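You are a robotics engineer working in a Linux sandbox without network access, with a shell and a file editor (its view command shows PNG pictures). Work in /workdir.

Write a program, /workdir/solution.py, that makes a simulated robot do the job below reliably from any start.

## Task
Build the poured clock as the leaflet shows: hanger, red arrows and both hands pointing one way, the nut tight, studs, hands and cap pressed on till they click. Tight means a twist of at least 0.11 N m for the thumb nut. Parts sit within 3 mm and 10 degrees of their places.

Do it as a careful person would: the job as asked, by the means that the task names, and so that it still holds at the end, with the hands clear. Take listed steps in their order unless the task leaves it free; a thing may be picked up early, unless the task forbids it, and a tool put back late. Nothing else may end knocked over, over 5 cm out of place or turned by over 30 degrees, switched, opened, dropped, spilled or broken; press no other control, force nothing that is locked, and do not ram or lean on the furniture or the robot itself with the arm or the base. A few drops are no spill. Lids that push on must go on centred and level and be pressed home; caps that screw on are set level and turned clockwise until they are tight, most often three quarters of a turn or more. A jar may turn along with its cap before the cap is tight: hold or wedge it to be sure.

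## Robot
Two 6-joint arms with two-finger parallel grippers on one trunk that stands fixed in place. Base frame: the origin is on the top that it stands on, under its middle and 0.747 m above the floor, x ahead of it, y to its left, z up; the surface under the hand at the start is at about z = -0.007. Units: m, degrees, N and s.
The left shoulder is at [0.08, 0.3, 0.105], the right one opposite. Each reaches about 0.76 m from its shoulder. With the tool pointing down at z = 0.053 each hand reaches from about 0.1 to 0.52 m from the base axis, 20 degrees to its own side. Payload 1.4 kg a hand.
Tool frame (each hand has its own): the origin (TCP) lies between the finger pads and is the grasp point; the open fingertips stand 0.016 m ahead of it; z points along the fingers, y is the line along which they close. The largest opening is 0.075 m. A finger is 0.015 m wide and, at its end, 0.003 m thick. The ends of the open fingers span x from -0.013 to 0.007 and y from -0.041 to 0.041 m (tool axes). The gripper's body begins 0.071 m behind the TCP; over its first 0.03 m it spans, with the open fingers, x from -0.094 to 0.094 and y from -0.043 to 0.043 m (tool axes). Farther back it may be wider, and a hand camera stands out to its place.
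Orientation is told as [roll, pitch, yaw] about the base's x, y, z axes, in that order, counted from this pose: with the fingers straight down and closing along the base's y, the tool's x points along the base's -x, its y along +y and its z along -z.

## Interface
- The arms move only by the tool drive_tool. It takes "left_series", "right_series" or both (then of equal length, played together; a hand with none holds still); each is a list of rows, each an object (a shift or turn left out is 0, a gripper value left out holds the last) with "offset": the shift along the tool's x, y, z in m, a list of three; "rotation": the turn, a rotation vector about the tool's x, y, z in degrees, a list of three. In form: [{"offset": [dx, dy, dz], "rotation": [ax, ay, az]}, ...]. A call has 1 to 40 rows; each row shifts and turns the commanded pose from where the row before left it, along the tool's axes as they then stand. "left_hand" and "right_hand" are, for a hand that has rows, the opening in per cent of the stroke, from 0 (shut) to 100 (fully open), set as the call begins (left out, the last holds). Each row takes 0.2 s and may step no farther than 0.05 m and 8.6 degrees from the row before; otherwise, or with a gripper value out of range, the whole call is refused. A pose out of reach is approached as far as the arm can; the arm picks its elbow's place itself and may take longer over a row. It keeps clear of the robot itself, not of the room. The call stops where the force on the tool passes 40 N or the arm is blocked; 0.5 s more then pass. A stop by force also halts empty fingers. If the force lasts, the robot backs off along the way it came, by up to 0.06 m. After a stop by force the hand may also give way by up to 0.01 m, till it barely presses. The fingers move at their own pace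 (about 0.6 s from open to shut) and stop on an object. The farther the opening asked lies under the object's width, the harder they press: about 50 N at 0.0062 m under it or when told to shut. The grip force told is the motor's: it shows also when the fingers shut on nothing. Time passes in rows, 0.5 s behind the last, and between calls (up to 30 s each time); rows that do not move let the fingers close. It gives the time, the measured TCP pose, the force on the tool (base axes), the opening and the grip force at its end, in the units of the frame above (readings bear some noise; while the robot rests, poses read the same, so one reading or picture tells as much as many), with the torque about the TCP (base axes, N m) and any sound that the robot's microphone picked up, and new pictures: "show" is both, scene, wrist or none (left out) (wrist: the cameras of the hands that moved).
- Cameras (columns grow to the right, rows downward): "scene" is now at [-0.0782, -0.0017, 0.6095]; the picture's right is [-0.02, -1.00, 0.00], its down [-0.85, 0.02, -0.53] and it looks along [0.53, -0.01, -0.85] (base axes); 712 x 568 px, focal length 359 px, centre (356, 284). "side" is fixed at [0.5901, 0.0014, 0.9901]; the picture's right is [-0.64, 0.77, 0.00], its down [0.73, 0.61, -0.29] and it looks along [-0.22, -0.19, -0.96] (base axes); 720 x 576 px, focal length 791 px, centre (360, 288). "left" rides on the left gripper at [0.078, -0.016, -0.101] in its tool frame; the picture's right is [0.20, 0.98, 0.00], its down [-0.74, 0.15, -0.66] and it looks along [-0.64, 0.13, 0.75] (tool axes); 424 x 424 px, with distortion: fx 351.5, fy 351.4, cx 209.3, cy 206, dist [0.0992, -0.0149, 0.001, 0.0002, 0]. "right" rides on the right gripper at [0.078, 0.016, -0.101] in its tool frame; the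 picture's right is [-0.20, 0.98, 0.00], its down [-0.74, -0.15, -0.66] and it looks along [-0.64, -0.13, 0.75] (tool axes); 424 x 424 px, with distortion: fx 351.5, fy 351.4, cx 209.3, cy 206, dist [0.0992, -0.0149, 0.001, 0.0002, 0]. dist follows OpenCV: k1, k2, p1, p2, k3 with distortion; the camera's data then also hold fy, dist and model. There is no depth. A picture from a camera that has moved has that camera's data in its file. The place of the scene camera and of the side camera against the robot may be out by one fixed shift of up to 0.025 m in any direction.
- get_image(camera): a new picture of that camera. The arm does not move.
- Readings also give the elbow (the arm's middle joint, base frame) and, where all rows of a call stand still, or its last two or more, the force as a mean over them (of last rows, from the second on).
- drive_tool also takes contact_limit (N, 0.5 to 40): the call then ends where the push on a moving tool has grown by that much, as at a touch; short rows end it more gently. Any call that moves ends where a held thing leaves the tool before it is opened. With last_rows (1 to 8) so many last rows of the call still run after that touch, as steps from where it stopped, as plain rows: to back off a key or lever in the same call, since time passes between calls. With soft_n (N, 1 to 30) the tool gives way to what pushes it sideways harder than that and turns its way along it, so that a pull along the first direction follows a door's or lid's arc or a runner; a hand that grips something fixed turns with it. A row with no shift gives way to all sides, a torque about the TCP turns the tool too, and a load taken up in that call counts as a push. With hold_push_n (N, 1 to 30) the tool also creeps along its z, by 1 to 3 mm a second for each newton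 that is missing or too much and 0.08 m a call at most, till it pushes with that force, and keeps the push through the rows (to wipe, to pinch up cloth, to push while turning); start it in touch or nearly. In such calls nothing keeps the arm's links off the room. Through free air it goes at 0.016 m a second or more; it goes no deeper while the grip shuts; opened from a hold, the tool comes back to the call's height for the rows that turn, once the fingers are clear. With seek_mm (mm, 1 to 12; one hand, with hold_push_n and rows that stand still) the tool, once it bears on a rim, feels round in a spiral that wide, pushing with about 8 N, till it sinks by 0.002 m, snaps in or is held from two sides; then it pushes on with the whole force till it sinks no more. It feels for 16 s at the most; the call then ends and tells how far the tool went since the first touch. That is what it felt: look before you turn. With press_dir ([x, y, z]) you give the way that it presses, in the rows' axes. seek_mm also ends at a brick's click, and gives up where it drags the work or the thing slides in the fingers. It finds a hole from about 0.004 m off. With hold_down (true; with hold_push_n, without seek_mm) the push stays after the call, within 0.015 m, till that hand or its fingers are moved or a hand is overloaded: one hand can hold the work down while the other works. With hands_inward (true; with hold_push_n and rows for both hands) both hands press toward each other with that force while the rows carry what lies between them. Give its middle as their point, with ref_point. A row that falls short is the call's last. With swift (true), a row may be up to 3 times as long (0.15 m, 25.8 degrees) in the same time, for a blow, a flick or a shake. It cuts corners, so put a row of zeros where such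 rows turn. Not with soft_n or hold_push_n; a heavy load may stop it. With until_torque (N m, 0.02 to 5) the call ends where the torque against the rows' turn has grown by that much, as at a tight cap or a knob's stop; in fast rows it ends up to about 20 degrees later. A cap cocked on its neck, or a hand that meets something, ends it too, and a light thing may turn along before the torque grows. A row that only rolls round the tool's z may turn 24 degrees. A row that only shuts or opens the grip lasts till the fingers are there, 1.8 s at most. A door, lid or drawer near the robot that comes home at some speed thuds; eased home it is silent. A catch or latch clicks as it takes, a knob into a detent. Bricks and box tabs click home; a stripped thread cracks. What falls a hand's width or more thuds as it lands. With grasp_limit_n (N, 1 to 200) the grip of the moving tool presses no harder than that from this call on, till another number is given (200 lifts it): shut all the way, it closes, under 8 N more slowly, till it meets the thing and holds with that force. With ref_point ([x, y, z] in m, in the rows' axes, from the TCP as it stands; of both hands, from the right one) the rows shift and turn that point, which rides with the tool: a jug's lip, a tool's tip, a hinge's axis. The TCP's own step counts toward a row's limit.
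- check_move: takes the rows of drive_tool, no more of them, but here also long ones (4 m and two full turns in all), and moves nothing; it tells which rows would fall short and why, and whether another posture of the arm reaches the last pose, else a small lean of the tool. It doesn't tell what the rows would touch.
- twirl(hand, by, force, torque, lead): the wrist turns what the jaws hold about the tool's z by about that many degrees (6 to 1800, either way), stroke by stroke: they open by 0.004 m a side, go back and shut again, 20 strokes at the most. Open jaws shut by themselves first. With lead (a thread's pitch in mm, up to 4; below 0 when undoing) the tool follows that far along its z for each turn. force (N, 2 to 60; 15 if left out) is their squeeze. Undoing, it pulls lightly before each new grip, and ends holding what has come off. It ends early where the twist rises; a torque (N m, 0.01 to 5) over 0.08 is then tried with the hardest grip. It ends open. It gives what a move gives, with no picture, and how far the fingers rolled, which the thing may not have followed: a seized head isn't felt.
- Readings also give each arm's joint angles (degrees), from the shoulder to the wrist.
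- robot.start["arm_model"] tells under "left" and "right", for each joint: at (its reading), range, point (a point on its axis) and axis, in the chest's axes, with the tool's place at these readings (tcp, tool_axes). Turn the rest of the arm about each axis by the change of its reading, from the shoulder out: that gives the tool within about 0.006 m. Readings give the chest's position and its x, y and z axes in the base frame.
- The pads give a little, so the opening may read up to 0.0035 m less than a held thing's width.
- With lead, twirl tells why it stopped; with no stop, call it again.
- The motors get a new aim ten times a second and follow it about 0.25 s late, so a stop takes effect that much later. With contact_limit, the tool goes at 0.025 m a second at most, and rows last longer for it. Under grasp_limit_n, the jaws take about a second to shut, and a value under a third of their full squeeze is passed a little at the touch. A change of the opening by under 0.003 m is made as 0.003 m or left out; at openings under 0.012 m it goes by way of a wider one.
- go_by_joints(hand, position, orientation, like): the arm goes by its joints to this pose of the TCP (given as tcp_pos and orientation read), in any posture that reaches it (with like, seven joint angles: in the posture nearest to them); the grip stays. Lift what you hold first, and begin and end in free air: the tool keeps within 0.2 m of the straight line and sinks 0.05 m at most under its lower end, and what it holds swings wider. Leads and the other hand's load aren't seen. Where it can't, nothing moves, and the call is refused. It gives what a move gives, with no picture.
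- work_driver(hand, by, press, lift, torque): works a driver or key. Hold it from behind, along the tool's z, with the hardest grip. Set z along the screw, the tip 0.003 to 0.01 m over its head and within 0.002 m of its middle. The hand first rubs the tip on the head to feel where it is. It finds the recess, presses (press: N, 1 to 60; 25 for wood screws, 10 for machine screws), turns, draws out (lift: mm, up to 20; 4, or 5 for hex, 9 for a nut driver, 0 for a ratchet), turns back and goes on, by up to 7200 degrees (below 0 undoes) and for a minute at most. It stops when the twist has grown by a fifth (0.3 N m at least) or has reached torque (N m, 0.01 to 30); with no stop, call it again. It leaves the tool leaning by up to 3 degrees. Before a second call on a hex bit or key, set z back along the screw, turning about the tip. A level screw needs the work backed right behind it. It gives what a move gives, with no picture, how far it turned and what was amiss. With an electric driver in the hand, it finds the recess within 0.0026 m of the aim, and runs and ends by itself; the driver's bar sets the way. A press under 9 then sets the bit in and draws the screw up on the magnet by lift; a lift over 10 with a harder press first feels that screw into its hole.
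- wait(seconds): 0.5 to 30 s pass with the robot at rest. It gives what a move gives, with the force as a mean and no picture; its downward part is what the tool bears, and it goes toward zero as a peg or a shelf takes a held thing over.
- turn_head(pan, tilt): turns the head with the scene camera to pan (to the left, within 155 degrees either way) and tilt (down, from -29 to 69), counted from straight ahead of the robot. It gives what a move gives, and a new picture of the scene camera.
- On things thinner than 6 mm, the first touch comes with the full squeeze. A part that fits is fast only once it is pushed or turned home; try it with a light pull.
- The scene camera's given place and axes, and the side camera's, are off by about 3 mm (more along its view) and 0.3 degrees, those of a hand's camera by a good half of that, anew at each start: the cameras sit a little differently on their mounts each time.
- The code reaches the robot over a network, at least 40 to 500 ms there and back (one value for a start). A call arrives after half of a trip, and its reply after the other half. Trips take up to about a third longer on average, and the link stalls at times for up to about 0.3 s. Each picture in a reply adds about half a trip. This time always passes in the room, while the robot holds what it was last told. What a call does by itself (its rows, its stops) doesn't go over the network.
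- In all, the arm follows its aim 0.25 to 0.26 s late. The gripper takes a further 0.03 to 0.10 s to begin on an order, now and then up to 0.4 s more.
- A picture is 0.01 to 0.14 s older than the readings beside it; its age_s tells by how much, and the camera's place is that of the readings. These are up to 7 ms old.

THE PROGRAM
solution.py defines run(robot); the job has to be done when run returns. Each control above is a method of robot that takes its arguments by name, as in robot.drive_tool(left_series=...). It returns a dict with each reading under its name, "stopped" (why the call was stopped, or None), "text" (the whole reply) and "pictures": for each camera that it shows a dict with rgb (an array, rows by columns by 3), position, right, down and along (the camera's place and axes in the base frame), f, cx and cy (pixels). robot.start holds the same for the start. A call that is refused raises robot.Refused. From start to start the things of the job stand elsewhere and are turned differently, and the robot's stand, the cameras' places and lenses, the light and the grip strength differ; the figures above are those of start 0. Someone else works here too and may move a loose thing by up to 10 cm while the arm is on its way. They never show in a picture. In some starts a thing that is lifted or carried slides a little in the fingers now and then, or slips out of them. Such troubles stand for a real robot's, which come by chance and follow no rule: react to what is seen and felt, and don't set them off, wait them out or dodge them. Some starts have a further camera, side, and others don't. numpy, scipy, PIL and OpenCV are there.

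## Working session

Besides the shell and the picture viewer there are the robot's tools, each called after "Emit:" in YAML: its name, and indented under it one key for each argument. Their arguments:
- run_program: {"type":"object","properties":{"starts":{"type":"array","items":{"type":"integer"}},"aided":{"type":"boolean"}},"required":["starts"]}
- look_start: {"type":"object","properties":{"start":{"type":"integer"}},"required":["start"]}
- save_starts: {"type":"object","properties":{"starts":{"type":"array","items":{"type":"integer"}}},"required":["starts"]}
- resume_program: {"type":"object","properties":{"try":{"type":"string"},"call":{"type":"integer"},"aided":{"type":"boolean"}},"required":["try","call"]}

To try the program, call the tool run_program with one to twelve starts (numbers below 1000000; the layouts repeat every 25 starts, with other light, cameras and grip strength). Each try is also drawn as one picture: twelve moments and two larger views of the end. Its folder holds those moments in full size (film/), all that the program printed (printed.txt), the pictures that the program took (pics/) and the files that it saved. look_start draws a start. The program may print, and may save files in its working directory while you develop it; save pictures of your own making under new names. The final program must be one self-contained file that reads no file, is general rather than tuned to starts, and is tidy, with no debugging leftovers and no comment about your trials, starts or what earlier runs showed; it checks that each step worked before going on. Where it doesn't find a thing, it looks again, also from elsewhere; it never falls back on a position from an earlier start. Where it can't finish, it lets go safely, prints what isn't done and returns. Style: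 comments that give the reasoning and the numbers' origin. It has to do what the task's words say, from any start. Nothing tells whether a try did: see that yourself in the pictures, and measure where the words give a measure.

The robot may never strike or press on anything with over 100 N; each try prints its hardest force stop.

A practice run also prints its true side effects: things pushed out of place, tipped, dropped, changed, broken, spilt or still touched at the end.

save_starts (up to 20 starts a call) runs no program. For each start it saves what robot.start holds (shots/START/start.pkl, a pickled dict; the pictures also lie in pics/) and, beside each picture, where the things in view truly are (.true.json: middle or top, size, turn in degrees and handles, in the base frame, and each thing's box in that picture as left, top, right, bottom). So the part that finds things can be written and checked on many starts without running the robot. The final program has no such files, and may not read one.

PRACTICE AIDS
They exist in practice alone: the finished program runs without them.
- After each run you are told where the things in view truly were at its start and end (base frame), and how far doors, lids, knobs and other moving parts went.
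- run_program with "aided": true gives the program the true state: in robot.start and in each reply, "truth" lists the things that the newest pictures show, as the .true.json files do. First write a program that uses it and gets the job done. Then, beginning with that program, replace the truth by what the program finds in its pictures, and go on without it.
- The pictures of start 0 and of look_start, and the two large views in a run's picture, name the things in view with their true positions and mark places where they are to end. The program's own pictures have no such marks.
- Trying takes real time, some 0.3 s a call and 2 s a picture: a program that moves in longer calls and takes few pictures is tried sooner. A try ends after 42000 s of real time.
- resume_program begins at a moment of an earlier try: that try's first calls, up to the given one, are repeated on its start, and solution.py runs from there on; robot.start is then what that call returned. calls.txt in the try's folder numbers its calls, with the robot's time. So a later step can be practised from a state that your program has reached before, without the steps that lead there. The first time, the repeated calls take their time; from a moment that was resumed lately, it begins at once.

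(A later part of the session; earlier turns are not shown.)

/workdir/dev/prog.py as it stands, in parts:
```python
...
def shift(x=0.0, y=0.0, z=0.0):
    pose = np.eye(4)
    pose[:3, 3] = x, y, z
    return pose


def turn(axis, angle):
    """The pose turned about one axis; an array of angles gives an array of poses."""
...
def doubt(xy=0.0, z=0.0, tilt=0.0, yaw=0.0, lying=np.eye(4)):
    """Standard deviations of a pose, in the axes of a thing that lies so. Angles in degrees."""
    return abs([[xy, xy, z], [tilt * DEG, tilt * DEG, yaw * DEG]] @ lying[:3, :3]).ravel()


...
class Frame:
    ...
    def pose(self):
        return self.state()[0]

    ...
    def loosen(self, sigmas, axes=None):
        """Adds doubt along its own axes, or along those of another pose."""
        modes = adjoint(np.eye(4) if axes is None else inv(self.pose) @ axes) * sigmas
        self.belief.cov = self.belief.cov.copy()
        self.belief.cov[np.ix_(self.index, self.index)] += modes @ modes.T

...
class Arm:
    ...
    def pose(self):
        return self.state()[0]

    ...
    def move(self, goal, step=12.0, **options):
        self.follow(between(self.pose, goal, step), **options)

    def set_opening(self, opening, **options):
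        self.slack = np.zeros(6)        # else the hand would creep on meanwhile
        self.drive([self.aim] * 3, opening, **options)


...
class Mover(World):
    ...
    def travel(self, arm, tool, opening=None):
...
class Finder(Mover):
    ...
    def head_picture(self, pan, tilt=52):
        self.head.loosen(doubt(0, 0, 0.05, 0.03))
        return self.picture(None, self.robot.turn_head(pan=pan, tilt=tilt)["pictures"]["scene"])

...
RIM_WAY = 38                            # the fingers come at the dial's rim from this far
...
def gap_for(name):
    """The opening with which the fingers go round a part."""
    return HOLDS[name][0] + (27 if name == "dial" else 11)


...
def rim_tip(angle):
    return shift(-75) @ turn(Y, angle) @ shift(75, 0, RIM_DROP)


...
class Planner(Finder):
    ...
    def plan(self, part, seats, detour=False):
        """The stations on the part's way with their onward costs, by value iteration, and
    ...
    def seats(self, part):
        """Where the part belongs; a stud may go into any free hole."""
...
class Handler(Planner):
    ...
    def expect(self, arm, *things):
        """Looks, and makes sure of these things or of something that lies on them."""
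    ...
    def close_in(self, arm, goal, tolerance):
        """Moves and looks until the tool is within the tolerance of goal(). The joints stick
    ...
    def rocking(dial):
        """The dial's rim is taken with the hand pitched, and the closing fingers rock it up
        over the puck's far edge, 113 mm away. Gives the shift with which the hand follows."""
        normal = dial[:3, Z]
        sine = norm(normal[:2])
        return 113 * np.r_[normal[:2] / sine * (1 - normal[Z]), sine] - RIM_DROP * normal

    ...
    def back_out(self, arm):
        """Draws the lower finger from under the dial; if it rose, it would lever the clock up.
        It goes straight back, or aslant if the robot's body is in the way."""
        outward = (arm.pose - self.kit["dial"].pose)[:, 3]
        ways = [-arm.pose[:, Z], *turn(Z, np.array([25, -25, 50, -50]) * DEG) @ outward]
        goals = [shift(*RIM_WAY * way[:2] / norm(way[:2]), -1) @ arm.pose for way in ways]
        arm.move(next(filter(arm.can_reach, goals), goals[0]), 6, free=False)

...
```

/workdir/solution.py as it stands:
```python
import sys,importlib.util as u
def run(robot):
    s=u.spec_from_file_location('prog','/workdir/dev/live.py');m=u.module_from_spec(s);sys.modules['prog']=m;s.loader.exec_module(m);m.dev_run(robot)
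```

```bash
cd /workdir; sed -n 1,70p runs/108_start266/log.txt | cut -c1-230; ls runs/108_start266 runs/108_start266/pics | head -40
```

```text
== surveyed call 170 real 0s cpu 1s
  c171 l 3r at [190.3  -6.2  73.6] lag [-0.2 -0.4  0.3] F [ 1. -0. -1.] op 26.0 {'left_hand': 34.8}  
  c173 l 8r at [199.2  30.9  72.5] lag [1.5 0.1 1.8] F [2. 0. 1.] op 26.0   
  c176 l 11r at [199.5  30.9 133.9] lag [0.7 0.3 2.2] F [-0. -0. -0.] op 26.0   
  c178 l 13r at [257.  298.4 375.9] lag [-0.8  2.4 -0.2] F [-0.  0. -3.] op 26.0   
  c180 r 10r at [ 305.7 -194.1  148.3] lag [-0.1  1.   1.5] F [-0. -0.  0.] op 74.9 {'right_hand': 100.0}  
   p77:  hold(428 0.90 1.0 m0.8) move(98 0.88 0.9 m0.3) hang(91 0.88 -0.2 m1.0) boar(54 0.98 0.8 m0.9) rubb(53 0.81 0.2 m0.2) rubb(53 0.81 0.2 m0.1) cap(24 1.00 1.0 m0.8) stud(18 0.94 0.4 m0.5)
  c183 r 8r at [ 259.8 -301.   382.2] lag [-2.7  1.4  1.2] F [ 0.  3. -2.] op 74.9   
plan dial left lean 90 way 1 tip 7 cost 6.8 pick 1.9 1 stations
  c186 l 25r at [167.4  32.4  63.2] lag [-1.4 -0.7  1.1] F [ 0. -1.  2.] op 32.1 {'left_hand': 42.666666666666664}  
   p78:  dial(182 0.96 0.9 m0.9) puck(24 0.96 0.5 m1.1)
  c188 l 3r at [166.9  21.7  57.3] lag [ 0.8 -2.5  2.8] F [0. 1. 0.] op 32.1   
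   p79:  dial(185 0.95 0.9 m1.3) puck(23 1.00 0.5 m0.5)
   miss [ 1.81 -0.82  1.68]
  c190 l 4r at [170.   -3.2  43.9] lag [ 0.5 -1.1  0.9] F [-0.  1.  1.] op 32.1   
   p80:  dial(184 0.99 0.9 m0.9) puck(25 0.84 0.5 m1.5)
   miss [ 0.7   1.08 -0.26]
  c192 l 4r at [171.5 -15.4  79.7] lag [-0.3 -0.4  2.7] F [ 0.  1. -2.] op 14.1 {'left_hand': 18.666666666666668}  
  c193 l 3r at [171.7 -21.1 105.3] lag [-0.3 -0.   2.8] F [ 0.  0. -1.] op 0.0 {'grasp_limit_n': 200, 'left_hand': 0.0}  
  c194 l 3r at [172.6 -20.8 105.3] lag [-0.6  0.4 -0.1] F [-1.  0. -0.] op 0.0 {'grasp_limit_n': 200, 'left_hand': 0.0}  
TROUBLE the fingers did not close on the dial
== trouble call 194 real 21s cpu 2s
  c195 l 3r at [171.  -18.5  99.5] lag [-0.2  2.  -2.1] F [-0.  0. -0.] op 12.0 {'left_hand': 16.0}  
  c197 l 8r at [167.9  20.4  96.8] lag [-0.4  1.7 -1.5] F [-1. -2.  0.] op 12.0   
  c200 l 11r at [168.2  21.6 156. ] lag [0.5 0.5 2.9] F [ 1. -1.  0.] op 12.0   
  c202 l 23r at [260.7 299.9 374.6] lag [-2.   0.5 -0.2] F [-0. -2. -2.] op 12.0   
  c204 r 10r at [ 306.9 -193.9  153.2] lag [-1.4  1.  -3.4] F [1. 0. 1.] op 74.9 {'right_hand': 100.0}  
   p81:  hold(416 0.93 1.0 m0.6) move(94 0.89 0.9 m0.3) hang(92 0.87 -0.2 m0.8) boar(64 0.97 0.8 m0.8) rubb!(53 0.66 0.2 m0.2) rubb!(53 0.68 0.2 m0.2) cap(24 1.00 1.0 m0.5) stud(16 0.94 0.7 m0.2)
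  c207 r 8r at [ 135.2 -137.2  163.6] lag [-1.6  0.6  0.5] F [-0. -1. -1.] op 74.9 {'right_hand': 100.0}  
   p82:  dial!(359 0.17 0.2 m2.5) dial!(304 0.20 0.5 m3.9) hold(158 0.76 0.9 m0.7) hold(161 0.76 0.9 m0.3)
  c210 r 4r at [ 126.3 -152.5  152.4] lag [-0.9  1.5  0. ] F [0. 0. 1.] op 74.9 {'right_hand': 100.0}  
   p83:  dial!(350 0.26 0.3 m3.9) dial!(310 0.21 0.5 m3.2) hold(162 0.84 0.9 m0.9)
  c213 r 13r at [148.7 -97.6 180.2] lag [-0.   1.9  1. ] F [-1. -0. -1.] op 74.9 {'right_hand': 100.0}  
   p84:  dial!(352 0.20 0.4 m4.0) dial!(347 0.24 0.8 m4.6) hold(288 0.89 0.9 m1.0) hang(63 0.78 -0.0 m0.4) hang(64 0.78 -0.0 m0.5) move(64 0.81 0.9 m0.4) move(64 0.81 0.9 m0.3) rubb!(29 0.62 0.2 m0.3) rubb!(29 0.62 0.2 m0.3)
  c216 r 16r at [ 156.9 -149.1  164.3] lag [ 0.4  0.8 -0.2] F [1. 0. 1.] op 74.9 {'right_hand': 100.0}  
   p85:  dial!(324 0.16 0.2 m4.2) dial!(275 0.26 0.4 m3.8) hold!(84 0.58 0.9 m0.6) hold!(85 0.60 0.9 m2.0)
  c219 r 7r at [ 170.4 -105.2  139.9] lag [0.4 2.1 2. ] F [-0. -1. -2.] op 74.9 {'right_hand': 100.0}  
   p86:  puck!(107 0.45 0.3 m1.4) puck!(108 0.43 0.3 m0.7) hold(93 0.80 0.8 m1.4) hold(97 0.79 0.8 m0.7) dial!(219 0.30 0.9 m0.1) dial!(312 0.13 0.7 m0.4) dial!(228 0.19 0.7 m0.1) dial!(227 0.33 0.4 m0.6)
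  c222 r 11r at [ 260.1 -300.4  381.3] lag [-3.   0.2  2.1] F [-0.  1. -3.] op 74.9   
  c224 l 14r at [119.8  54.6 270.8] lag [-1.6 -0.6  0.7] F [1. 1. 1.] op 75.0 {'left_hand': 100.0}  
   p87:  hold(268 0.98 1.0 m0.7) puck(100 0.71 0.4 m1.8) puck!(100 0.40 0.4 m2.6) hang(31 0.77 0.6 m0.3) dial!(331 0.27 0.6 m0.2) dial!(319 0.32 0.3 m0.5) dial!(329 0.27 0.7 m0.1) dial!(300 0.28 0.4 m0.3)
  c227 l 12r at [258.  298.2 374.7] lag [-1.1  2.8  1.6] F [0. 0. 3.] op 75.0   
   p88:  dial!(173 0.49 0.6 m0.3) dial!(168 0.50 0.8 m0.1) dial!(188 0.43 0.5 m0.2)
   p89:  dial!(236 0.52 0.8 m0.1) dial!(233 0.40 0.3 m0.4) dial!(38 0.58 0.2 m0.7) dial!(242 0.37 0.2 m0.6)
   p90:  dial!(179 0.47 0.7 m0.2) dial!(174 0.52 0.4 m0.2)
  c232 r 11r at [ 377.9 -222.3  140. ] lag [-0.6  2.6 -2.1] F [ 1. -0. -0.] op 74.9 {'right_hand': 100.0}  
   p91:  hold(235 0.94 1.0 m1.2) boar(179 0.97 0.9 m0.3) hang(99 0.83 0.6 m0.8) move(82 0.89 0.9 m0.8) rubb(48 0.83 0.5 m0.2) rubb(48 0.83 0.5 m0.2) hour(43 0.95 0.7 m0.2) cap(30 1.00 1.0 m0.9) stud(21 1.00 0.9 m0.3) dial!(253 0.1
  c234 r 19r at [ 656.7 -347.9  129.8] lag [-0.5 -3.7 -1.6] F [-6.  1. -2.] op 74.9 {'right_hand': 100.0}  
   p92:  boar(349 0.85 0.9 m1.7) thum(71 0.85 1.0 m0.6) minu(66 1.00 0.9 m3.7) hour(35 1.00 0.9 m1.9)
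  c237 r 17r at [ 259.9 -299.7  379.6] lag [-2.5  0.5  0.9] F [ 1. -1.  1.] op 74.9   
  c239 l 14r at [ 47.  181.4 112.4] lag [ 0.2  1.4 -2. ] F [ 0. -0.  1.] op 75.0 {'left_hand': 100.0}  
   p93:  puck(105 0.66 0.7 m0.9) puck(105 0.63 0.7 m0.8)
  c242 l 8r at [134.9 211.3 111.1] lag [ 1.5 -0.2  1.1] F [-1. -1. -0.] op 75.0 {'left_hand': 100.0}  
   p94:  dial!(130 0.26 0.2 m0.8) dial!(136 0.32 0.3 m0.8) dial!(140 0.32 0.1 m0.5) dial!(139 0.29 -0.0 m0.9)
  c245 l 8r at [187.1 283.8 112.3] lag [1.1 0.7 1.4] F [-0. -1. -1.] op 75.0 {'left_hand': 100.0}  
   p95: 
  route crowding 85.8 rows 8.1
  c248 l 11r at [143.9 377.6 112.3] lag [-0.5  0.1 -2.3] F [ 2. -0.  0.] op 75.0 {'left_hand': 100.0}  
   p96: 
  route crowding 736.5 rows 17.4
  route crowding 201.2 rows 8.6
  c250 l 9r at [260.4 299.8 375.7] lag [-0.7 -1.1 -1.2] F [-0.  2. -2.] op 75.0   
  route crowding 634.7 rows 16.6
  c252 r 14r at [  48.2 -183.2  112.6] lag [-1.2  0.6 -2.1] F [1. 0. 1.] op 74.9 {'right_hand': 100.0}  
   p97:  puck!(112 0.46 0.0 m1.6) puck!(112 0.29 0.0 m1.1) dial!(218 0.30 0.9 m0.5) dial!(219 0.32 0.8 m0.3) dial!(218 0.31 0.9 m0.7) dial!(280 0.14 0.4 m0.2)
  c255 r 8r at [ 134.7 -212.2  110.2] lag [3.2 1.3 1.5] F [-1.  0. -1.] op 74.9 {'right_hand': 100.0}  
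   p98:  hold(349 0.86 1.0 m1.1) move(70 0.76 0.9 m0.6) move(70 0.77 0.9 m0.6) hang(64 0.73 0.3 m1.2) hang(67 0.75 0.4 m0.9) puck!(39 0.23 0.1 m0.3) puck!(38 0.32 0.1 m0.1) rubb!(28 0.75 0.3 m0.3) rubb!(28 0.75 0.3 m0.3) dial!(262
  c258 r 7r at [ 184.4 -287.8  111.3] lag [ 1.2 -1.2  2.4] F [-1.  0. -1.] op 74.9 {'right_hand': 100.0}  
   p99:  hold(116 0.91 0.8 m1.0) stud(22 1.00 0.9 m1.2) cap(23 1.00 1.0 m0.4) stud(20 0.90 0.9 m0.6) stud(21 0.95 0.9 m0.4) dial!(232 0.08 0.4 m0.3) dial!(194 0.07 0.4 m0.3) dial!(292 0.03 0.4 m0.4) dial!(273 0.07 0.4 m0.7)
  c261 r 11r at [ 148.7 -376.6  111.6] lag [ 0.2  0.9 -1.2] F [ 1. -0.  0.] op 74.9 {'right_hand': 100.0}  
runs/108_start266:
calls.txt
ck
film
film.png
log.txt
moves.pkl
ov
pics
printed.txt
solution.py

runs/108_start266/pics:
211_right.json
211_right.png
217_left.json
217_left.png
219_left.json
219_left.png
221_left.json
221_left.png
237_right.json
237_right.png
240_right.json
240_right.png
243_right.json
243_right.png
246_right.json
246_right.png
250_right.json
250_right.png
253_right.json
253_right.png
258_left.json
258_left.png
261_scene.json
261_scene.png
262_scene.json
262_scene.png
263_scene.json
```

View /workdir/runs/108_start266/film.png

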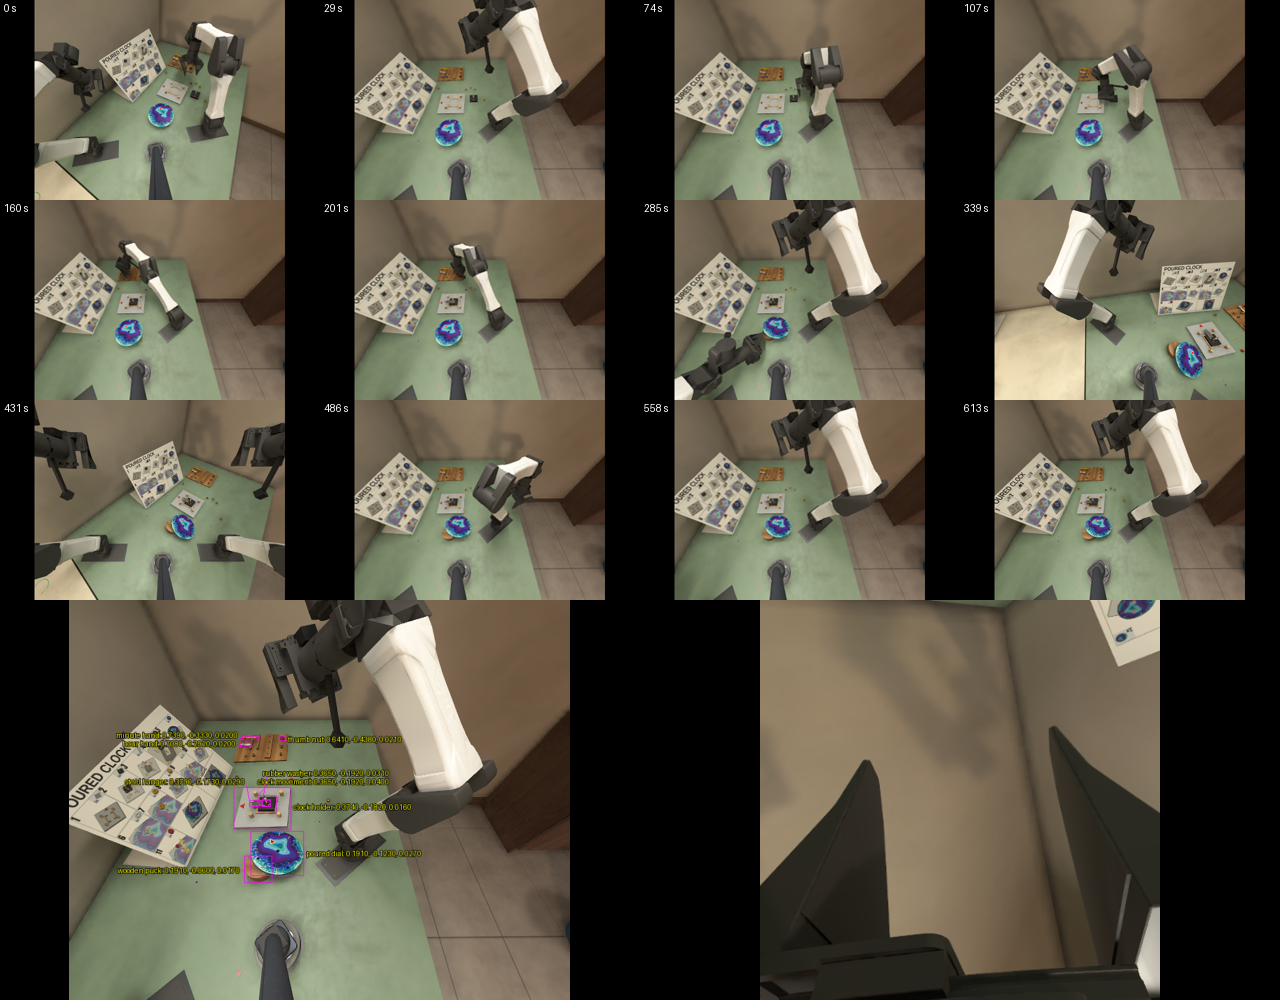

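```bash
cd /workdir; cat src/i_planning.py
```

```text
# ------------------------------------------------------------------ choosing grips

# For each part: its width between the pads, and the height on it at which it is held.
HOLDS = {"movement": (56, 10.5), "hanger": (22, -1.2), "rubber washer": (24, -0.3),
         "dial": (5, 2.5), "steel washer": (20, -1), "thumb nut": (22.5, 3), "stud": (12, 11),
         "hour hand": (15, 4.8), "minute hand": (15, 4.8), "cap": (12, 6), "board": (24, 14.5)}
TURNS = turn(Z, np.arange(0, 360, 10) * DEG)
REGRASP = 4                             # the cost of setting a part down to take it anew
ASKEW = np.sin(11 * DEG)                # pads that slant more don't square a part up
FAR = 655                               # from an arm's axis, where the usual grips grow unsure
MOST_PULL = 42                          # the board may end 50 mm out of place
CREEP = 3 * DEG                         # the nut mostly drags hanger and dial this far clockwise
RIM_WAY = 38                            # the fingers come at the dial's rim from this far
RIM_DROP = 9.5                          # and this far over it, to keep the lower one off the table


def gap_for(name):
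    """The opening with which the fingers go round a part."""
    return HOLDS[name][0] + (27 if name == "dial" else 11)


def pinch(height, leans):
    """Tool poses that have a point of the z axis 3.5 mm inside the fingers' lowest corner."""
    point = np.zeros(np.shape(leans) + (6,))
    point[..., X], point[..., Z] = np.clip(1.5 + 3 * np.sin(2 * leans), -0.5, 4), FINGER[0, 0] - 3.5
    tools = leaning(0, leans) @ twist(-point)
    tools[..., Z, 3] += height + 2 * np.cos(leans)
    return tools


def off_flats(tools):
    """A clock hand's hub grips like an octagon with a corner toward the blade. Gives how far the
    pads are off its flats, which is about how far their squeeze may turn it."""
    return abs(np.arctan2(tools[..., X, Y], tools[..., Y, Y]) % (np.pi / 4) - np.pi / 8)


def grips(name):
    """Tool poses in a part's axes, and their costs when turned about its axis by TURNS."""
    if name == "dial":
        # It is wider than the stroke, so it is pinched at its rim with the hand on its side.
        # Skewed by over 20 degrees, it has its hole at the very edge of the camera's view.
        skews, sides = grid((-20, 0, 20, 30), (-1, 1)).T
        tools = (shift(-68, 0, 2.5) @ leaning(-skews * sides * DEG, np.pi / 2)
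                 @ turn(Z, sides * np.pi / 2))
        return tools, np.outer(((skews - 4) / 25) ** 2 + 7 * (skews > 20), np.ones(len(TURNS)))
    tools = pinch(HOLDS[name][1], np.r_[-40:40:4, 40:66:2] * DEG)
    ways = np.zeros(len(TURNS))
    if name in KNOBS:
        # One that has fallen over is taken and set down with the hand leaning opposite ways.
        # The fingertips' corners then have to stay within both its side and its end.
        leans = np.outer([-1, 1], np.r_[42:66:3, 70:125:10, 129:151:3, 165]).ravel() * DEG
        over = leaning(0, leans)
        corners = apply(over, np.array([[-4, 0, 16.5], [7, 0, 16.5]]))
        over[:, X, 3] = np.sign(leans) * (5.2 - abs(corners[..., X]).max(1))
        over[:, Z, 3] = np.where(abs(leans) < 95 * DEG,
                                 HOLDS[name][1] - 4.5 - corners[..., Z].min(1),
                                 SHAPES[name].corners[:, Z].max() - 1 - corners[..., Z].max(1))
        return np.r_[tools, over], np.repeat([0, 2], [len(tools), len(over)])[:, None] + ways
    if name == "movement":
        ways[np.arange(len(TURNS)) % 9 > 0] = np.inf
    elif name == "hanger":              # by its edges, beside the hole or clear of the movement
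        ways[1:] = np.inf
        places = [shift(y=y) @ TURNS[way] for y in (4, 43) for way in (9, 27)]
        return (np.concatenate([place @ tools for place in places]),
                np.repeat([0, 0, 1.5, 1.5], len(tools))[:, None] + ways)
    elif name.endswith("hand"):         # on its flats, and with no finger over the blade
        ways = 1.5 * (off_flats(TURNS) > 5 * DEG) + 1.2 * (abs(TURNS[:, X, X]) > 0.6)
    return tools, np.tile(ways, (len(tools), 1))


def rim_tip(angle):
    return shift(-75) @ turn(Y, angle) @ shift(75, 0, RIM_DROP)


def attitudes(name, taking):
    """How a grip may be tipped against a part that lies free, with the costs."""
    if name == "dial":                  # so steep that the gripper's body clears the table
        return [(rim_tip(angle), (2 * angle) ** 4) for angle in DEG * np.arange(13, 36, 3)]
    options, middle = [(np.eye(4), 0)], HOLDS[name][1]
    if taking and middle < 3.5:         # off its pedestal, the fingers can't reach below it
        options.append((shift(z=3.5 - middle), 14 if middle < -0.5 else 6))
    if taking and name in PRESSED + ("thumb nut",):
        # Rolled, the hand reaches farther, but may have to take the part anew.
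        options += [(shift(z=middle + (angle / 32) ** 2) @ turn(X, angle * DEG) @ shift(z=-middle),
                     3 + (angle / 12) ** 2 + REGRASP * (abs(angle) > 8))
                    for angle in ((-8, 8) if name in KNOBS else np.r_[-44:-7:6, 8:45:6])]
    return options


def on_blade(part, tools):
    """Whether an open finger would stand on the blade of a clock hand."""
    if not part.name.endswith("hand"):
        return False
    x, y, z = np.moveaxis(apply(tools, finger_points(gap_for(part.name))[:24]), -1, 0)
    return ((abs(x) < 8) & (y > 6) & (z < 1.8)).any(-1)


def topples(name, lying):
    """A knob that is to lie on its side may be let go of on its edge; it settles by itself.
    From over 20 degrees the cap would tumble on and end on its bevel."""
    most = 12 if name == "cap" else 24
    return [(inv(lying) @ shift(z=6 + abs(angle) / 10) @ turn(Y, angle * DEG) @ shift(z=-6) @ lying,
             abs(angle) / 12) for angle in range(-most, most + 1, 12)]


class Station:
    """A place where a part is taken up or set down, turned by any of TURNS. The part has to
    go straight up or down below the height top, and is let go of under the height end;
    the hand makes for the height aim."""

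    def __init__(self, parent, local, tips, top=0.0, end=1.2, aim=-2.0, lying=np.eye(4)):
        self.parent, self.local, self.lying = parent, local, lying
        self.top, self.end, self.aim = top, end, aim
        self.tips, self.tip_costs = (np.array(each) for each in zip(*tips))
        self.poses = local @ TURNS @ lying
        # The hand's heading for [way of the grip, turn of the part].
        steps = np.arange(len(TURNS))
        self.heading = (steps[:, None] * (lying[Z, Z] > 0.5) + steps) % len(TURNS)
        self.barred = np.zeros(len(TURNS))          # the cost of letting the part lie so
        self.onward = np.zeros(len(TURNS))          # the cost of the rest of its way
        self.is_seat = False


class Planner(Finder):
    def awkwardness(self, arm, relief, tools, gap, lift, spare=3 * DEG):
        """Cost of working at these tool poses and up to lift over them; inf if impossible."""
        flat = tools.reshape(-1, 4, 4)
        cost = np.full(len(flat), np.inf)
        # Where the camera or the gripper's back would be under the table, nothing else counts.
        backs = apply(flat, np.array([[100, 0, -90], [-93, 0, -71]]))[..., Z].min(1)
        some = np.flatnonzero(backs > self.table.pose[Z, 3])
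        joints = arm.joints_at(np.array([flat[some], raised(flat[some], lift)]))
        room = arm.room(joints).min(0)
        fine = room > spare
        if fine.any():
            flat, joints, room = flat[some[fine]], joints[0, fine], room[fine]
            crowding = relief.crowding(arm, flat, gap)
            cost[some[fine]] = (np.where(crowding >= BLOCKED, np.inf, 0.7 * crowding)
                                + 4 * np.exp((STRAIGHT - joints[:, 2]) / (16 * DEG))
                                + 2 * np.exp(-room / (5 * DEG)) + 0.1 * (joints[:, 4:] ** 2).sum(1)
                                + 2 * (1 + flat[:, Z, Z]))
        return cost.reshape(tools.shape[:-2])

    def station_costs(self, arm, relief, part, station, tools, spare=3 * DEG):
        """Costs of the grips at a station as [grip, heading, tip]."""
        low = (station.end if station.top else 0) + 2.5 * (part is arm.held)
        tools = raised(station.parent.pose @ station.poses[:, None] @ station.tips
                       @ tools[:, None, None], low)
        gap = gap_for(part.name)
        cost = self.awkwardness(arm, relief, tools, gap, station.top + 10 - low, spare)
        if part.name == "dial":
            cost = np.maximum(cost, self.awkwardness(arm, relief, tools @ shift(z=-RIM_WAY),
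                                                     gap, 20, spare))
        if station.is_seat and part.name in PRESSED:
            camera = (tools @ arm.camera.local)[..., :3, 3]
            # To press, the soft wrist is aimed far inward, where the camera would meet the foot.
            cost += np.interp(norm(camera[..., :2] - arm.axis, axis=-1), (120, 190), (4, 0))
            # From low down it sees neither the dial's holes nor which way a blade points.
            height = camera[..., Z] - (station.parent.pose @ station.local)[Z, 3] - low
            if part.name == "stud":
                cost += np.interp(height, (0, 35), (3, 0))
            elif part.name.endswith("hand"):
                cost += np.interp(height, (36, 41, 60), (10, 1, 0))
        return cost + station.tip_costs

    def station_of(self, part):
        """Where the part is now."""
        top = 50 if part.name == "dial" else 0 if part.root is part else 7
        on_movement = part.within(self.kit["movement"])[:3, 3]
        if part.name != "movement" and norm(on_movement[:2]) < 6:
            top = SHAFT[-1][1] - on_movement[Z]
        return Station(part, np.eye(4), attitudes(part.name, True), top, 0)

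    def free_spots(self, part):
        """Clear places on the table: between the arms, and in easy reach of each."""
        relief, floor = self.relief(self.arms[0], [part]), self.table.pose[Z, 3]
        room = Relief.CELL * cv2.distanceTransform(np.uint8(relief.heights[0] < floor + 1),
                                                   cv2.DIST_L2, 5)[::5, ::5]
        points = Relief.ORIGIN + 5 * Relief.CELL * np.argwhere(room >= 0)
        room = room.ravel() - norm(part.shape.corners[:, :2], axis=1).max()
        merit, spots = np.where(room > 15, np.minimum(room, 80), -np.inf), []
        for wish in [(280, 0)] * 2 + [(330, 330), (330, -330)] * 2:
            best = np.argmax(merit - 0.25 * norm(points - wish, axis=1))
            spots.append(points[best])
            merit[norm(points - points[best], axis=1) < 110] = -np.inf
        return spots

    def rests(self, part, seat):
        """Where the part can be set down on its way, to be taken with another grip or hand."""
        tips = attitudes(part.name, False)
        if part.name == "dial":
            on_puck = raised(self.kit["puck"].within(self.table), 35)
            return [Station(self.table, on_puck, tips, 0, 3)]
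        if part.name == "hanger":       # it can't be taken off the table, and won't lie on a post
            rest = Station(seat.parent, seat.local, tips, seat.top, seat.end, seat.aim)
            # Unless its tail sticks out squarely, a finger lands on the movement's corner.
            skew = np.arccos(abs(TURNS[:, X, :2]).max(1)) / DEG
            rest.barred = np.interp(skew, (0, 10, 21), (0, 0.5, 4), right=np.inf)
            return [rest]
        if part.name.endswith("washer"):
            return [Station(self.kit["board"], shift(*ON_BOARD[part.name][:2], 18), tips, 7, 3, 0)]
        stands = tilt_of(part.pose) < 0.7 and part.root.parent is self.table
        ways = resting_poses(part)[:1 if stands else 2]
        ways = [(ways[0], tips)] + [(lying, topples(part.name, lying)) for way in ways[1:]
                                    for lying in (way, way @ turn(Z, np.pi))]
        return [Station(self.table, shift(*spot), tips, lying=lying)
                for spot in self.free_spots(part) for lying, tips in ways]

    def plan(self, part, seats, detour=False):
        """The stations on the part's way with their onward costs, by value iteration, and
        the best first grip as its cost, its arm and its pose in the part's axes."""
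        tools, own = grips(part.name)
        reliefs = [self.relief(arm, [part]) for arm in self.arms]

        def costs(station):             # [arm, grip, heading, tip]
            return np.array([self.station_costs(arm, relief, part, station, tools)
                             for arm, relief in zip(self.arms, reliefs)])

        def carried():                  # [arm, grip, way]
            return own + np.min([(table + station.onward).min(-1)
                                 for station, table in tables.items()], 0)

        here = self.station_of(part)
        poses = TURNS[:, None] @ here.tips @ tools[:, None, None]
        first = costs(here) + np.where(on_blade(part, poses), np.inf, 0)
        tables = {seat: costs(seat).min(-1)[..., seat.heading] for seat in seats}
        if detour or (first + carried()[..., None]).min() > first.min() + REGRASP + 4:
            rests = self.rests(part, seats[0])
            for rest in rests:
                rest.onward[:] = np.inf
                tables[rest] = costs(rest).min(-1)[..., rest.heading]
            for _ in range(3):
                onward = REGRASP + carried()[..., None]
                for rest in rests:
                    rest.onward = rest.barred + (tables[rest] + onward).min((0, 1, 2))
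        total = first + carried()[..., None]

        def likeness(pose):
            return np.exp(-(norm(poses[..., :3, :3] - pose[:3, :3], axis=(3, 4)) / 0.4) ** 2)

        for arm, tool in self.failed:
            total[self.arms.index(arm)] += 3 * likeness(inv(part.pose) @ tool)
        for tries in range(200):        # near the robot, its own check has the last word
            side, grip, way, tip = np.unravel_index(total.argmin(), total.shape)
            arm, tool = self.arms[side], part.pose @ poses[grip, way, tip]
            if total.min() == np.inf or isinstance(part.parent, Arm):
                break
            self.make_way_for(arm)
            steps = circle(12 if tries < 20 else 4, corners=4)
            around = [shift(*step) for step in steps] + [shift(z=11)]
            before = shift(z=-RIM_WAY * (part.name == "dial"))
            if arm.allows(arm.joints_at(np.r_[[tool @ before], around @ tool])):
                break
            if arm.opening > gap_for(part.name) + 4:    # the check goes by the present opening
                arm.set_opening(gap_for(part.name))
                continue
            total[side] += likeness(poses[grip, way, tip])
            total[side, grip, way, tip] = np.inf
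        if total.min() == np.inf and len(tables) == len(seats):
            return self.plan(part, seats, detour=True)
        log("plan", part.name, self.arms[side].name, "lean", round(tilt_of(tools[grip] @ DOWN) / DEG), "way", way, "tip", tip, "cost", total.min().round(1), "pick", first.min().round(1), len(tables), "stations")  #dev
        return list(tables), total.min(), arm, inv(part.pose) @ tool

    def plan_scoop(self, knob):
        """Far out, the camera looks so flatly that it tells a knob's distance poorly, and the
        hand may have to roll to reach it. So the knob is taken like a ball, however it lies, with
        the lower finger down at its foot. Gives the arm and the grip, if there is one."""
        rolls, leans = grid(np.arange(-45, 46, 3), np.arange(-42, 58, 3)).T * DEG
        middle = apply(knob.pose, np.array([[0, 0, 9 if knob.name == "stud" else 5]]))[0]
        tools = shift(*middle) @ turn(Z, np.c_[0:360:6] * DEG) @ turn(X, rolls) @ pinch(0, leans)
        gap, foot = gap_for(knob.name), apply(knob.pose, knob.shape.corners)[:, Z].min()
        rise = foot + 1.3 - apply(tools, finger_points(gap)[:12])[..., Z].min(-1)
        tools[..., Z, 3] += rise
        # The pads widen backward, so too far is better than too short.
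        tools[..., :2, 3] += tools[..., :2, Z] * np.clip(1 - rise / 2, 1, 3)[..., None]
        own = (rolls / (12 * DEG)) ** 2 + rise + 3 * abs(tools[..., :3, Y] @ knob.pose[:3, Z])
        costs = np.array([own + self.awkwardness(arm, self.relief(arm, [knob]), tools, gap, 10)
                          for arm in self.arms])
        side, way, tip = np.unravel_index(costs.argmin(), costs.shape)
        log("plan scoop", rolls[tip] / DEG, leans[tip] / DEG, rise[way, tip].round(1), costs.min().round(1))  #dev
        return costs.min() < np.inf and (self.arms[side], inv(knob.pose) @ tools[way, tip])

    def plan_pull(self, part):
        """The arm, its grip on the board's middle bar, and the clear way along the table that
        brings a part on the board nearest to it."""
        board = self.kit["board"]
        arm = min(self.arms, key=lambda arm: norm(part.pose[:2, 3] - arm.axis))
        inward = arm.axis - part.pose[:2, 3]
        others = self.relief(arm, [thing for thing in self.things if thing.root is board])
        top = apply(board.pose, at_height(grid(range(-90, 91, 10), range(-110, 111, 10)), 6))
        lengths, angles = grid(np.linspace(0, MOST_PULL, 6), np.arange(-60, 61, 15) * DEG).T
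        ways = lengths[:, None] * turn(Z, angles + np.arctan2(inward[Y], inward[X]))[:, :3, X]
        touching = top[:, Z] < others.height(top + ways[:, None], 1)
        gains = lengths * np.cos(angles) * (touching <= touching[0]).all(1)
        way = ways[gains.argmax()]
        grips = np.concatenate([shift(x, -30) @ TURNS[side] @ pinch(14.5, np.r_[-40:60:4] * DEG)
                                for x in (-60, -20, 20, 60) for side in (0, 18)])
        tools, gap = board.pose @ grips, gap_for(board.name)
        cost = (self.awkwardness(arm, self.relief(arm), tools, gap, 15)
                + self.awkwardness(arm, others, shift(*way) @ tools, gap, 15))
        log("plan pull", way, gains.max(), cost.min())  #dev
        return gains.max() > 10 and cost.min() < np.inf and (arm, grips[cost.argmin()], way)

    def choose_place(self, arm, stations):
        """The best station for the held part as it truly sits in the fingers, and the pose
        in the axes of the station's parent to which it is brought."""
        part = arm.held
        grip, relief = inv(part.within(arm)), self.relief(arm)
        ahead = -grip[:2, 3] if part.name == "dial" else [grip[Y, Y], -grip[X, Y]]
        way = round(np.arctan2(ahead[Y], ahead[X]) / (10 * DEG)) % len(TURNS)
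        askew = part.name != "dial" and abs(grip[Z, Y]) > ASKEW
        best = np.inf, None, None
        for station in stations:
            if askew and station.is_seat:
                continue
            heading = station.heading[way]
            cost = station.onward[:, None] + self.station_costs(
                arm, relief, part, station, (TURNS[-way] @ grip)[None], 0.3 * DEG)[0, heading]
            step, tip = np.unravel_index(cost.argmin(), cost.shape)
            if cost.min() < best[0]:
                best = (cost.min(), station,
                        station.poses[heading[step]] @ station.tips[tip] @ TURNS[-way])
        return best[1:]

    def seats(self, part):
        """Where the part belongs; a stud may go into any free hole."""
        z, *heights = SEATS[part.name]
        level = [(turn(Y, 10 * DEG * (part.name == "dial")), 0)]    # as tipped as its hole allows
        if part.name == "movement":
            seats = [Station(self.kit["holder"], shift(z=z), level, 6.2, *heights)]
        elif part.name == "stud":
            taken = [stud.local[:2, 3] for stud in self.studs if stud in self.done]
            seats = [Station(self.kit["dial"], hole, level, 4.6, *heights)
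                     for hole in raised(HOLES, z)
                     if all(norm(hole[:2, 3] - other) > 10 for other in taken)]
        else:
            local = shift(z=z) @ turn(Z, CREEP * (part.name in ("hanger", "dial")))
            seats = [Station(self.kit["movement"], local, level, SHAFT[-1][1] - z, *heights)]
        for seat in seats:
            seat.is_seat = True
            seat.onward[1:] = 0 if part.name in ROUND else np.inf
        return seats
```

```bash
cd /workdir; for f in runs/*/log.txt; do awk -v f=$f '/^plan dial/{p=$0; n=0; on=1} on&&/^== held dial/{print f, p, "OK"; on=0} on&&/^TROUBLE/{print f, p, "FAIL", substr($0,1,90); on=0}' $f; done > /tmp/dial.txt; awk '{print $10, ($0 ~ /FAIL/ ? "FAIL":"OK")}' /tmp/dial.txt | sort | uniq -c; grep FAIL /tmp/dial.txt | cut -c1-200 | tail -30; grep "tip [5-9]" /tmp/dial.txt | cut -c6-100 | tail -40
```

```text
      1 0 FAIL
      9 1 OK
     74 2 OK
      1 3 FAIL
     54 3 OK
      5 4 FAIL
     37 4 OK
     31 5 OK
      1 6 FAIL
      4 6 OK
      1 7 FAIL
      3 7 OK
runs/041_start1/log.txt plan dial right lean 90 way 16 tip 4 cost 12.7 pick 1.8 2 stations FAIL TROUBLE the right arm stopped: right hand out of reach, approached as far as the arm can
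runs/041_start13/log.txt plan dial right lean 90 way 22 tip 4 cost 12.5 pick 1.8 2 stations FAIL TROUBLE the dial is not seen where it should be
runs/041_start13/log.txt plan dial right lean 90 way 22 tip 4 cost 12.5 pick 1.8 2 stations FAIL TROUBLE the dial is not seen where it should be
runs/041_start13/log.txt plan dial right lean 90 way 22 tip 4 cost 12.5 pick 1.8 2 stations FAIL TROUBLE the dial is not seen where it should be
runs/047_start11/log.txt plan dial right lean 90 way 18 tip 0 cost 16.5 pick 1.8 2 stations FAIL TROUBLE the right arm stopped: right hand out of reach, approached as far as the arm can
runs/047_start3/log.txt plan dial left lean 90 way 29 tip 4 cost 4.3 pick 1.8 1 stations FAIL TROUBLE the dial is not seen where it should be
runs/047_start3/log.txt plan dial left lean 90 way 34 tip 3 cost 4.4 pick 1.8 1 stations FAIL TROUBLE the dial is not seen where it should be
runs/107_start266/log.txt plan dial left lean 90 way 35 tip 6 cost 5.5 pick 1.8 1 stations FAIL TROUBLE the left arm stopped: stopped in row 4 (left hand): the held thing left the tool; 
runs/108_start266/log.txt plan dial left lean 90 way 1 tip 7 cost 6.8 pick 1.9 1 stations FAIL TROUBLE the fingers did not close on the dial
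041_start19/log.txt plan dial right lean 90 way 24 tip 5 cost 14.2 pick 2.0 2 stations OK
041_start19/log.txt plan dial right lean 90 way 29 tip 5 cost 4.7 pick 1.9 1 stations OK
041_start22/log.txt plan dial left lean 90 way 0 tip 5 cost 4.7 pick 1.8 1 stations OK
043_start13/log.txt plan dial left lean 90 way 15 tip 7 cost 9.0 pick 1.7 1 stations OK
043_start13/log.txt plan dial right lean 90 way 30 tip 5 cost 4.6 pick 1.7 1 stations OK
043_start18/log.txt plan dial left lean 90 way 30 tip 6 cost 6.3 pick 1.8 1 stations OK
043_start22/log.txt plan dial left lean 90 way 0 tip 5 cost 4.8 pick 1.8 1 stations OK
047_start7/log.txt plan dial right lean 90 way 30 tip 5 cost 4.8 pick 1.8 1 stations OK
048_start0/log.txt plan dial left lean 90 way 4 tip 5 cost 5.0 pick 1.8 1 stations OK
048_start11/log.txt plan dial left lean 90 way 10 tip 5 cost 22.6 pick 1.8 2 stations OK
048_start11/log.txt plan dial left lean 90 way 6 tip 5 cost 13.5 pick 1.7 2 stations OK
049_start19/log.txt plan dial right lean 90 way 22 tip 5 cost 15.5 pick 2.0 2 stations OK
049_start19/log.txt plan dial right lean 90 way 30 tip 5 cost 6.6 pick 1.8 1 stations OK
058_start23/log.txt plan dial left lean 90 way 14 tip 6 cost 13.7 pick 1.7 2 stations OK
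086_start123/log.txt plan dial left lean 90 way 15 tip 7 cost 14.1 pick 1.7 2 stations OK
088_start148/log.txt plan dial left lean 90 way 14 tip 7 cost 14.4 pick 1.7 2 stations OK
089_start125/log.txt plan dial right lean 90 way 21 tip 5 cost 5.4 pick 2.1 1 stations OK
089_start146/log.txt plan dial left lean 90 way 10 tip 5 cost 5.0 pick 1.8 1 stations OK
091_start132/log.txt plan dial right lean 90 way 29 tip 5 cost 4.9 pick 2.5 1 stations OK
091_start150/log.txt plan dial left lean 90 way 4 tip 5 cost 5.1 pick 1.8 1 stations OK
094_start161/log.txt plan dial left lean 90 way 10 tip 5 cost 22.9 pick 1.7 2 stations OK
094_start162/log.txt plan dial left lean 90 way 20 tip 5 cost 4.9 pick 1.7 1 stations OK
094_start164/log.txt plan dial right lean 90 way 30 tip 5 cost 29.7 pick 2.9 2 stations OK
094_start166/log.txt plan dial left lean 90 way 35 tip 6 cost 5.5 pick 1.8 1 stations OK
094_start168/log.txt plan dial left lean 90 way 30 tip 5 cost 6.6 pick 1.8 1 stations OK
094_start169/log.txt plan dial right lean 90 way 22 tip 5 cost 16.1 pick 2.0 2 stations OK
096_start164/log.txt plan dial right lean 90 way 30 tip 5 cost 29.9 pick 2.8 2 stations OK
096_start175/log.txt plan dial left lean 90 way 4 tip 5 cost 5.1 pick 1.8 1 stations OK
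097_start188/log.txt plan dial left lean 90 way 21 tip 6 cost 6.8 pick 1.7 1 stations OK
097_start189/log.txt plan dial right lean 90 way 30 tip 5 cost 29.7 pick 2.9 2 stations OK
101_start186/log.txt plan dial right lean 90 way 16 tip 5 cost 15.9 pick 1.9 2 stations OK
101_start193/log.txt plan dial left lean 90 way 30 tip 5 cost 6.4 pick 1.8 1 stations OK
102_start243/log.txt plan dial left lean 90 way 30 tip 5 cost 6.4 pick 1.8 1 stations OK
106_start261/log.txt plan dial left lean 90 way 10 tip 5 cost 22.8 pick 1.7 2 stations OK
106_start261/log.txt plan dial left lean 90 way 6 tip 5 cost 14.1 pick 1.9 2 stations OK
106_start264/log.txt plan dial right lean 90 way 30 tip 5 cost 30.0 pick 2.8 2 stations OK
107_start266/log.txt plan dial left lean 90 way 35 tip 6 cost 5.5 pick 1.8 1 stations FAIL TROU
107_start268/log.txt plan dial left lean 90 way 30 tip 5 cost 6.5 pick 1.8 1 stations OK
107_start275/log.txt plan dial left lean 90 way 4 tip 5 cost 5.2 pick 1.8 1 stations OK
108_start266/log.txt plan dial left lean 90 way 1 tip 7 cost 6.8 pick 1.9 1 stations FAIL TROUB
```

```bash
cd /workdir/dev; cat build.py; grep -n "c170 " ../runs/107_start266/log.txt | cut -c150-700; grep -h -A14 "^plan dial.*tip [67]" ../runs/{086_start123,088_start148,094_start166,097_start188}/log.txt | grep -v "  p[0-9]\|miss" | cut -c1-170
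```

```text
"""python dev/build.py [final] [main file]  ->  solution.py ; always writes dev/prog.py (importable dev build)"""
import glob,sys,re
src='\n\n'.join(open(f).read() for f in sorted(glob.glob('/workdir/src/*.py')))
open('/workdir/dev/prog.py','w').write(src+'\n\n'+open('/workdir/dev/hooks.py').read())
if 'final' in sys.argv:
    open('/workdir/solution.py','w').write(''.join(l for l in src.splitlines(True) if not l.rstrip().endswith('#dev')))
elif len(sys.argv)>1:
    extra=open('/workdir/dev/'+sys.argv[1]).read() if sys.argv[1].endswith('.py') else ''
    open('/workdir/dev/live.py','w').write(open('/workdir/dev/prog.py').read()+'\n'+extra)
    open('/workdir/solution.py','w').write("import sys,importlib.util as u\ndef run(robot):\n    s=u.spec_from_file_location('prog','/workdir/dev/live.py');m=u.module_from_spec(s);sys.modules['prog']=m;s.loader.exec_module(m);m.dev_run(robot)\n")
he held thing left the tool; the commanded pose is now the measured one {'stopped in row 4 (left hand)': 'the held thing left the tool; the commanded pose is now the measured one'}
plan dial left lean 90 way 15 tip 7 cost 14.1 pick 1.7 2 stations
  c299 l 16r at [314.5 199.6  59.5] lag [ 1.5  0.2 -0. ] F [ 1.  0. -0.] op 31.7 {'left_hand': 42.666666666666664}  
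  c301 l 2r at [323.  200.2  50.1] lag [1.5 0.1 1.3] F [-2. -0.  1.] op 31.7   
  c303 l 2r at [324.9 200.6  53.1] lag [ 1.8 -0.7  4.2] F [ 0.  0. -0.] op 31.7   
  c305 l 4r at [348.3 197.9  38.7] lag [ 2.  -0.5  2.1] F [-2.  1.  1.] op 31.7   
  c307 l 4r at [358.8 195.8  73.6] lag [ 2.5 -0.3  4.2] F [ 0. -0. -1.] op 13.7 {'left_hand': 18.666666666666668}  
  c308 l 4r at [363.  197.6  95.3] lag [ 3.9 -1.7  8.2] F [-0. -2. -2.] op 4.6 {'grasp_limit_n': 200, 'left_hand': 0.0}  
  c309 l 3r at [363.9 196.7  96.6] lag [ 2.3 -1.2  4.2] F [-0. -1.  0.] op 4.6 {'grasp_limit_n': 200, 'left_hand': 0.0}  
--
plan dial left lean 90 way 14 tip 7 cost 14.4 pick 1.7 2 stations
  c214 l 16r at [317.  200.1  54.6] lag [ 0.9  1.6 -0.5] F [1. 0. 0.] op 31.7 {'left_hand': 42.666666666666664}  
  c216 l 2r at [326.  203.9  46.4] lag [ 0.3  0.9 -0.5] F [ 0. -1.  1.] op 31.7   
  c218 l 2r at [326.8 204.4  49.6] lag [ 0.1 -0.1 -0.2] F [-1.  1. -0.] op 31.7   
  c220 l 4r at [350.1 209.1  35. ] lag [ 2.3 -1.7  0.5] F [-2. -0.  1.] op 31.7   
  c222 l 4r at [360.2 207.7  68.8] lag [ 2.3 -1.8  3.3] F [ 2. -1. -2.] op 13.7 {'left_hand': 18.666666666666668}  
  c223 l 4r at [363.2 207.1  90.1] lag [ 4.9 -2.7  8.4] F [ 0. -1. -2.] op 4.3 {'grasp_limit_n': 200, 'left_hand': 0.0}  
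  c224 l 3r at [363.8 206.7  90.2] lag [ 3.6 -2.4  5.6] F [-2. -1.  1.] op 4.3 {'grasp_limit_n': 200, 'left_hand': 0.0}  
--
plan dial left lean 90 way 35 tip 6 cost 5.5 pick 1.8 1 stations
  c155 l 16r at [201.1  34.4  61.7] lag [-1.5 -0.8 -1. ] F [-0.  2.  1.] op 31.6 {'left_hand': 42.666666666666664}  
  c157 l 2r at [198.7  25.7  58.1] lag [-0.5 -0.4 -1.3] F [ 3. -1. -0.] op 31.6   
  c159 l 4r at [194.6   2.2  44.4] lag [-2.1 -0.2 -1.5] F [1. 1. 1.] op 31.6   
  c161 l 4r at [193.9  -6.   73.5] lag [-0.3 -0.5  2.6] F [ 2.  0. -1.] op 13.6 {'left_hand': 18.666666666666668}  
  c162 l 4r at [191.8  -8.9  93.6] lag [-0.  -1.9  6.1] F [ 0.  0. -2.] op 4.8 {'grasp_limit_n': 200, 'left_hand': 0.0}  
  c163 l 3r at [191.8  -8.9  94.1] lag [ 0.1 -0.9  3.2] F [ 1. -1. -1.] op 4.8 {'grasp_limit_n': 200, 'left_hand': 0.0}  
  c166 l 5r at [192.   -8.7 120.8] lag [ 0.1 -1.3  5.7] F [ 0.  0. -2.] op 4.8   
--
plan dial left lean 90 way 21 tip 6 cost 6.8 pick 1.7 1 stations
  c215 l 15r at [344.1 183.6  54.5] lag [ 0.3  1.4 -2.5] F [-0.  2.  1.] op 31.8 {'left_hand': 42.666666666666664}  
  c217 l 2r at [350.7 191.8  49.1] lag [ 0.5  1.7 -2.2] F [-1. -1.  0.] op 31.8   
  c219 l 4r at [367.3 209.5  33.9] lag [0.4 1.5 1.3] F [ 0. -1. -1.] op 31.8   
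  c221 l 4r at [373.5 215.4  63.4] lag [-0.  -0.7  1.3] F [-0. -0. -1.] op 13.8 {'left_hand': 18.666666666666668}  
  c222 l 4r at [375.7 217.6  83.1] lag [0.7 0.8 5.4] F [ 0. -1. -1.] op 4.5 {'grasp_limit_n': 200, 'left_hand': 0.0}  
  c223 l 3r at [375.5 216.8  83.5] lag [0.1 1.2 2.8] F [ 0.  0. -2.] op 4.5 {'grasp_limit_n': 200, 'left_hand': 0.0}  
  c224 l 5r at [375.6 215.9 111. ] lag [1.1 1.4 3.7] F [-2.  3. -1.] op 4.5   
```

```bash
cd /workdir/dev; cat > t_dial.py <<'X'
def true_dial(job,tag):
    r=job.robot.get_image(camera='scene')
    o=[o for o in r['truth'] if 'dial' in o['name']]
    print(tag,[(np.array(k['centre'])*1e3,k.get('tilt')) for k in o],'op',round(job.arms[0].opening,1))
def main(robot,job):
    dial=job.kit['dial'];seats=job.seats(dial)
    global attitudes
    old=attitudes
    attitudes=lambda name,taking:old(name,taking)[7:]
    stations,cost,arm,grip=job.plan(dial,seats)
    job.head_picture(-10,65)
    for share,opening in ((0.3,17),(0.4,15),(0.5,14),(0.6,12)):
        job.travel(arm, dial.pose @ grip @ shift(z=-RIM_WAY), gap_for("dial"))
        job.expect(arm, dial)
        job.close_in(arm, lambda: dial.pose @ grip @ shift(z=10 - RIM_WAY), 2)
        job.close_in(arm, lambda: dial.pose @ grip, 1.8)
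        normal = grip[:3, Y] * np.sign(grip[Z, Y])
        ahead = turn(Z, np.arctan2(normal[Y], normal[X]))
        rocked = ahead @ rim_tip(np.arccos(normal[Z])) @ inv(ahead)
        way=job.rocking(dial.pose@rocked);start=arm.pose
        true_dial(job,'before')
        try: arm.move(shift(*way*share)@start,10,opening=opening)
        except Stopped as e: print(e)
        true_dial(job,f'share {share}');true_dial(job,'later')
        arm.move(start,8);arm.set_opening(32);true_dial(job,'back')
        job.back_out(arm);dial.loosen(doubt(4,0,0,3))
X
echo "107_start266 159" > resume.txt; python build.py t_dial.py
```

```text
(no output)
```

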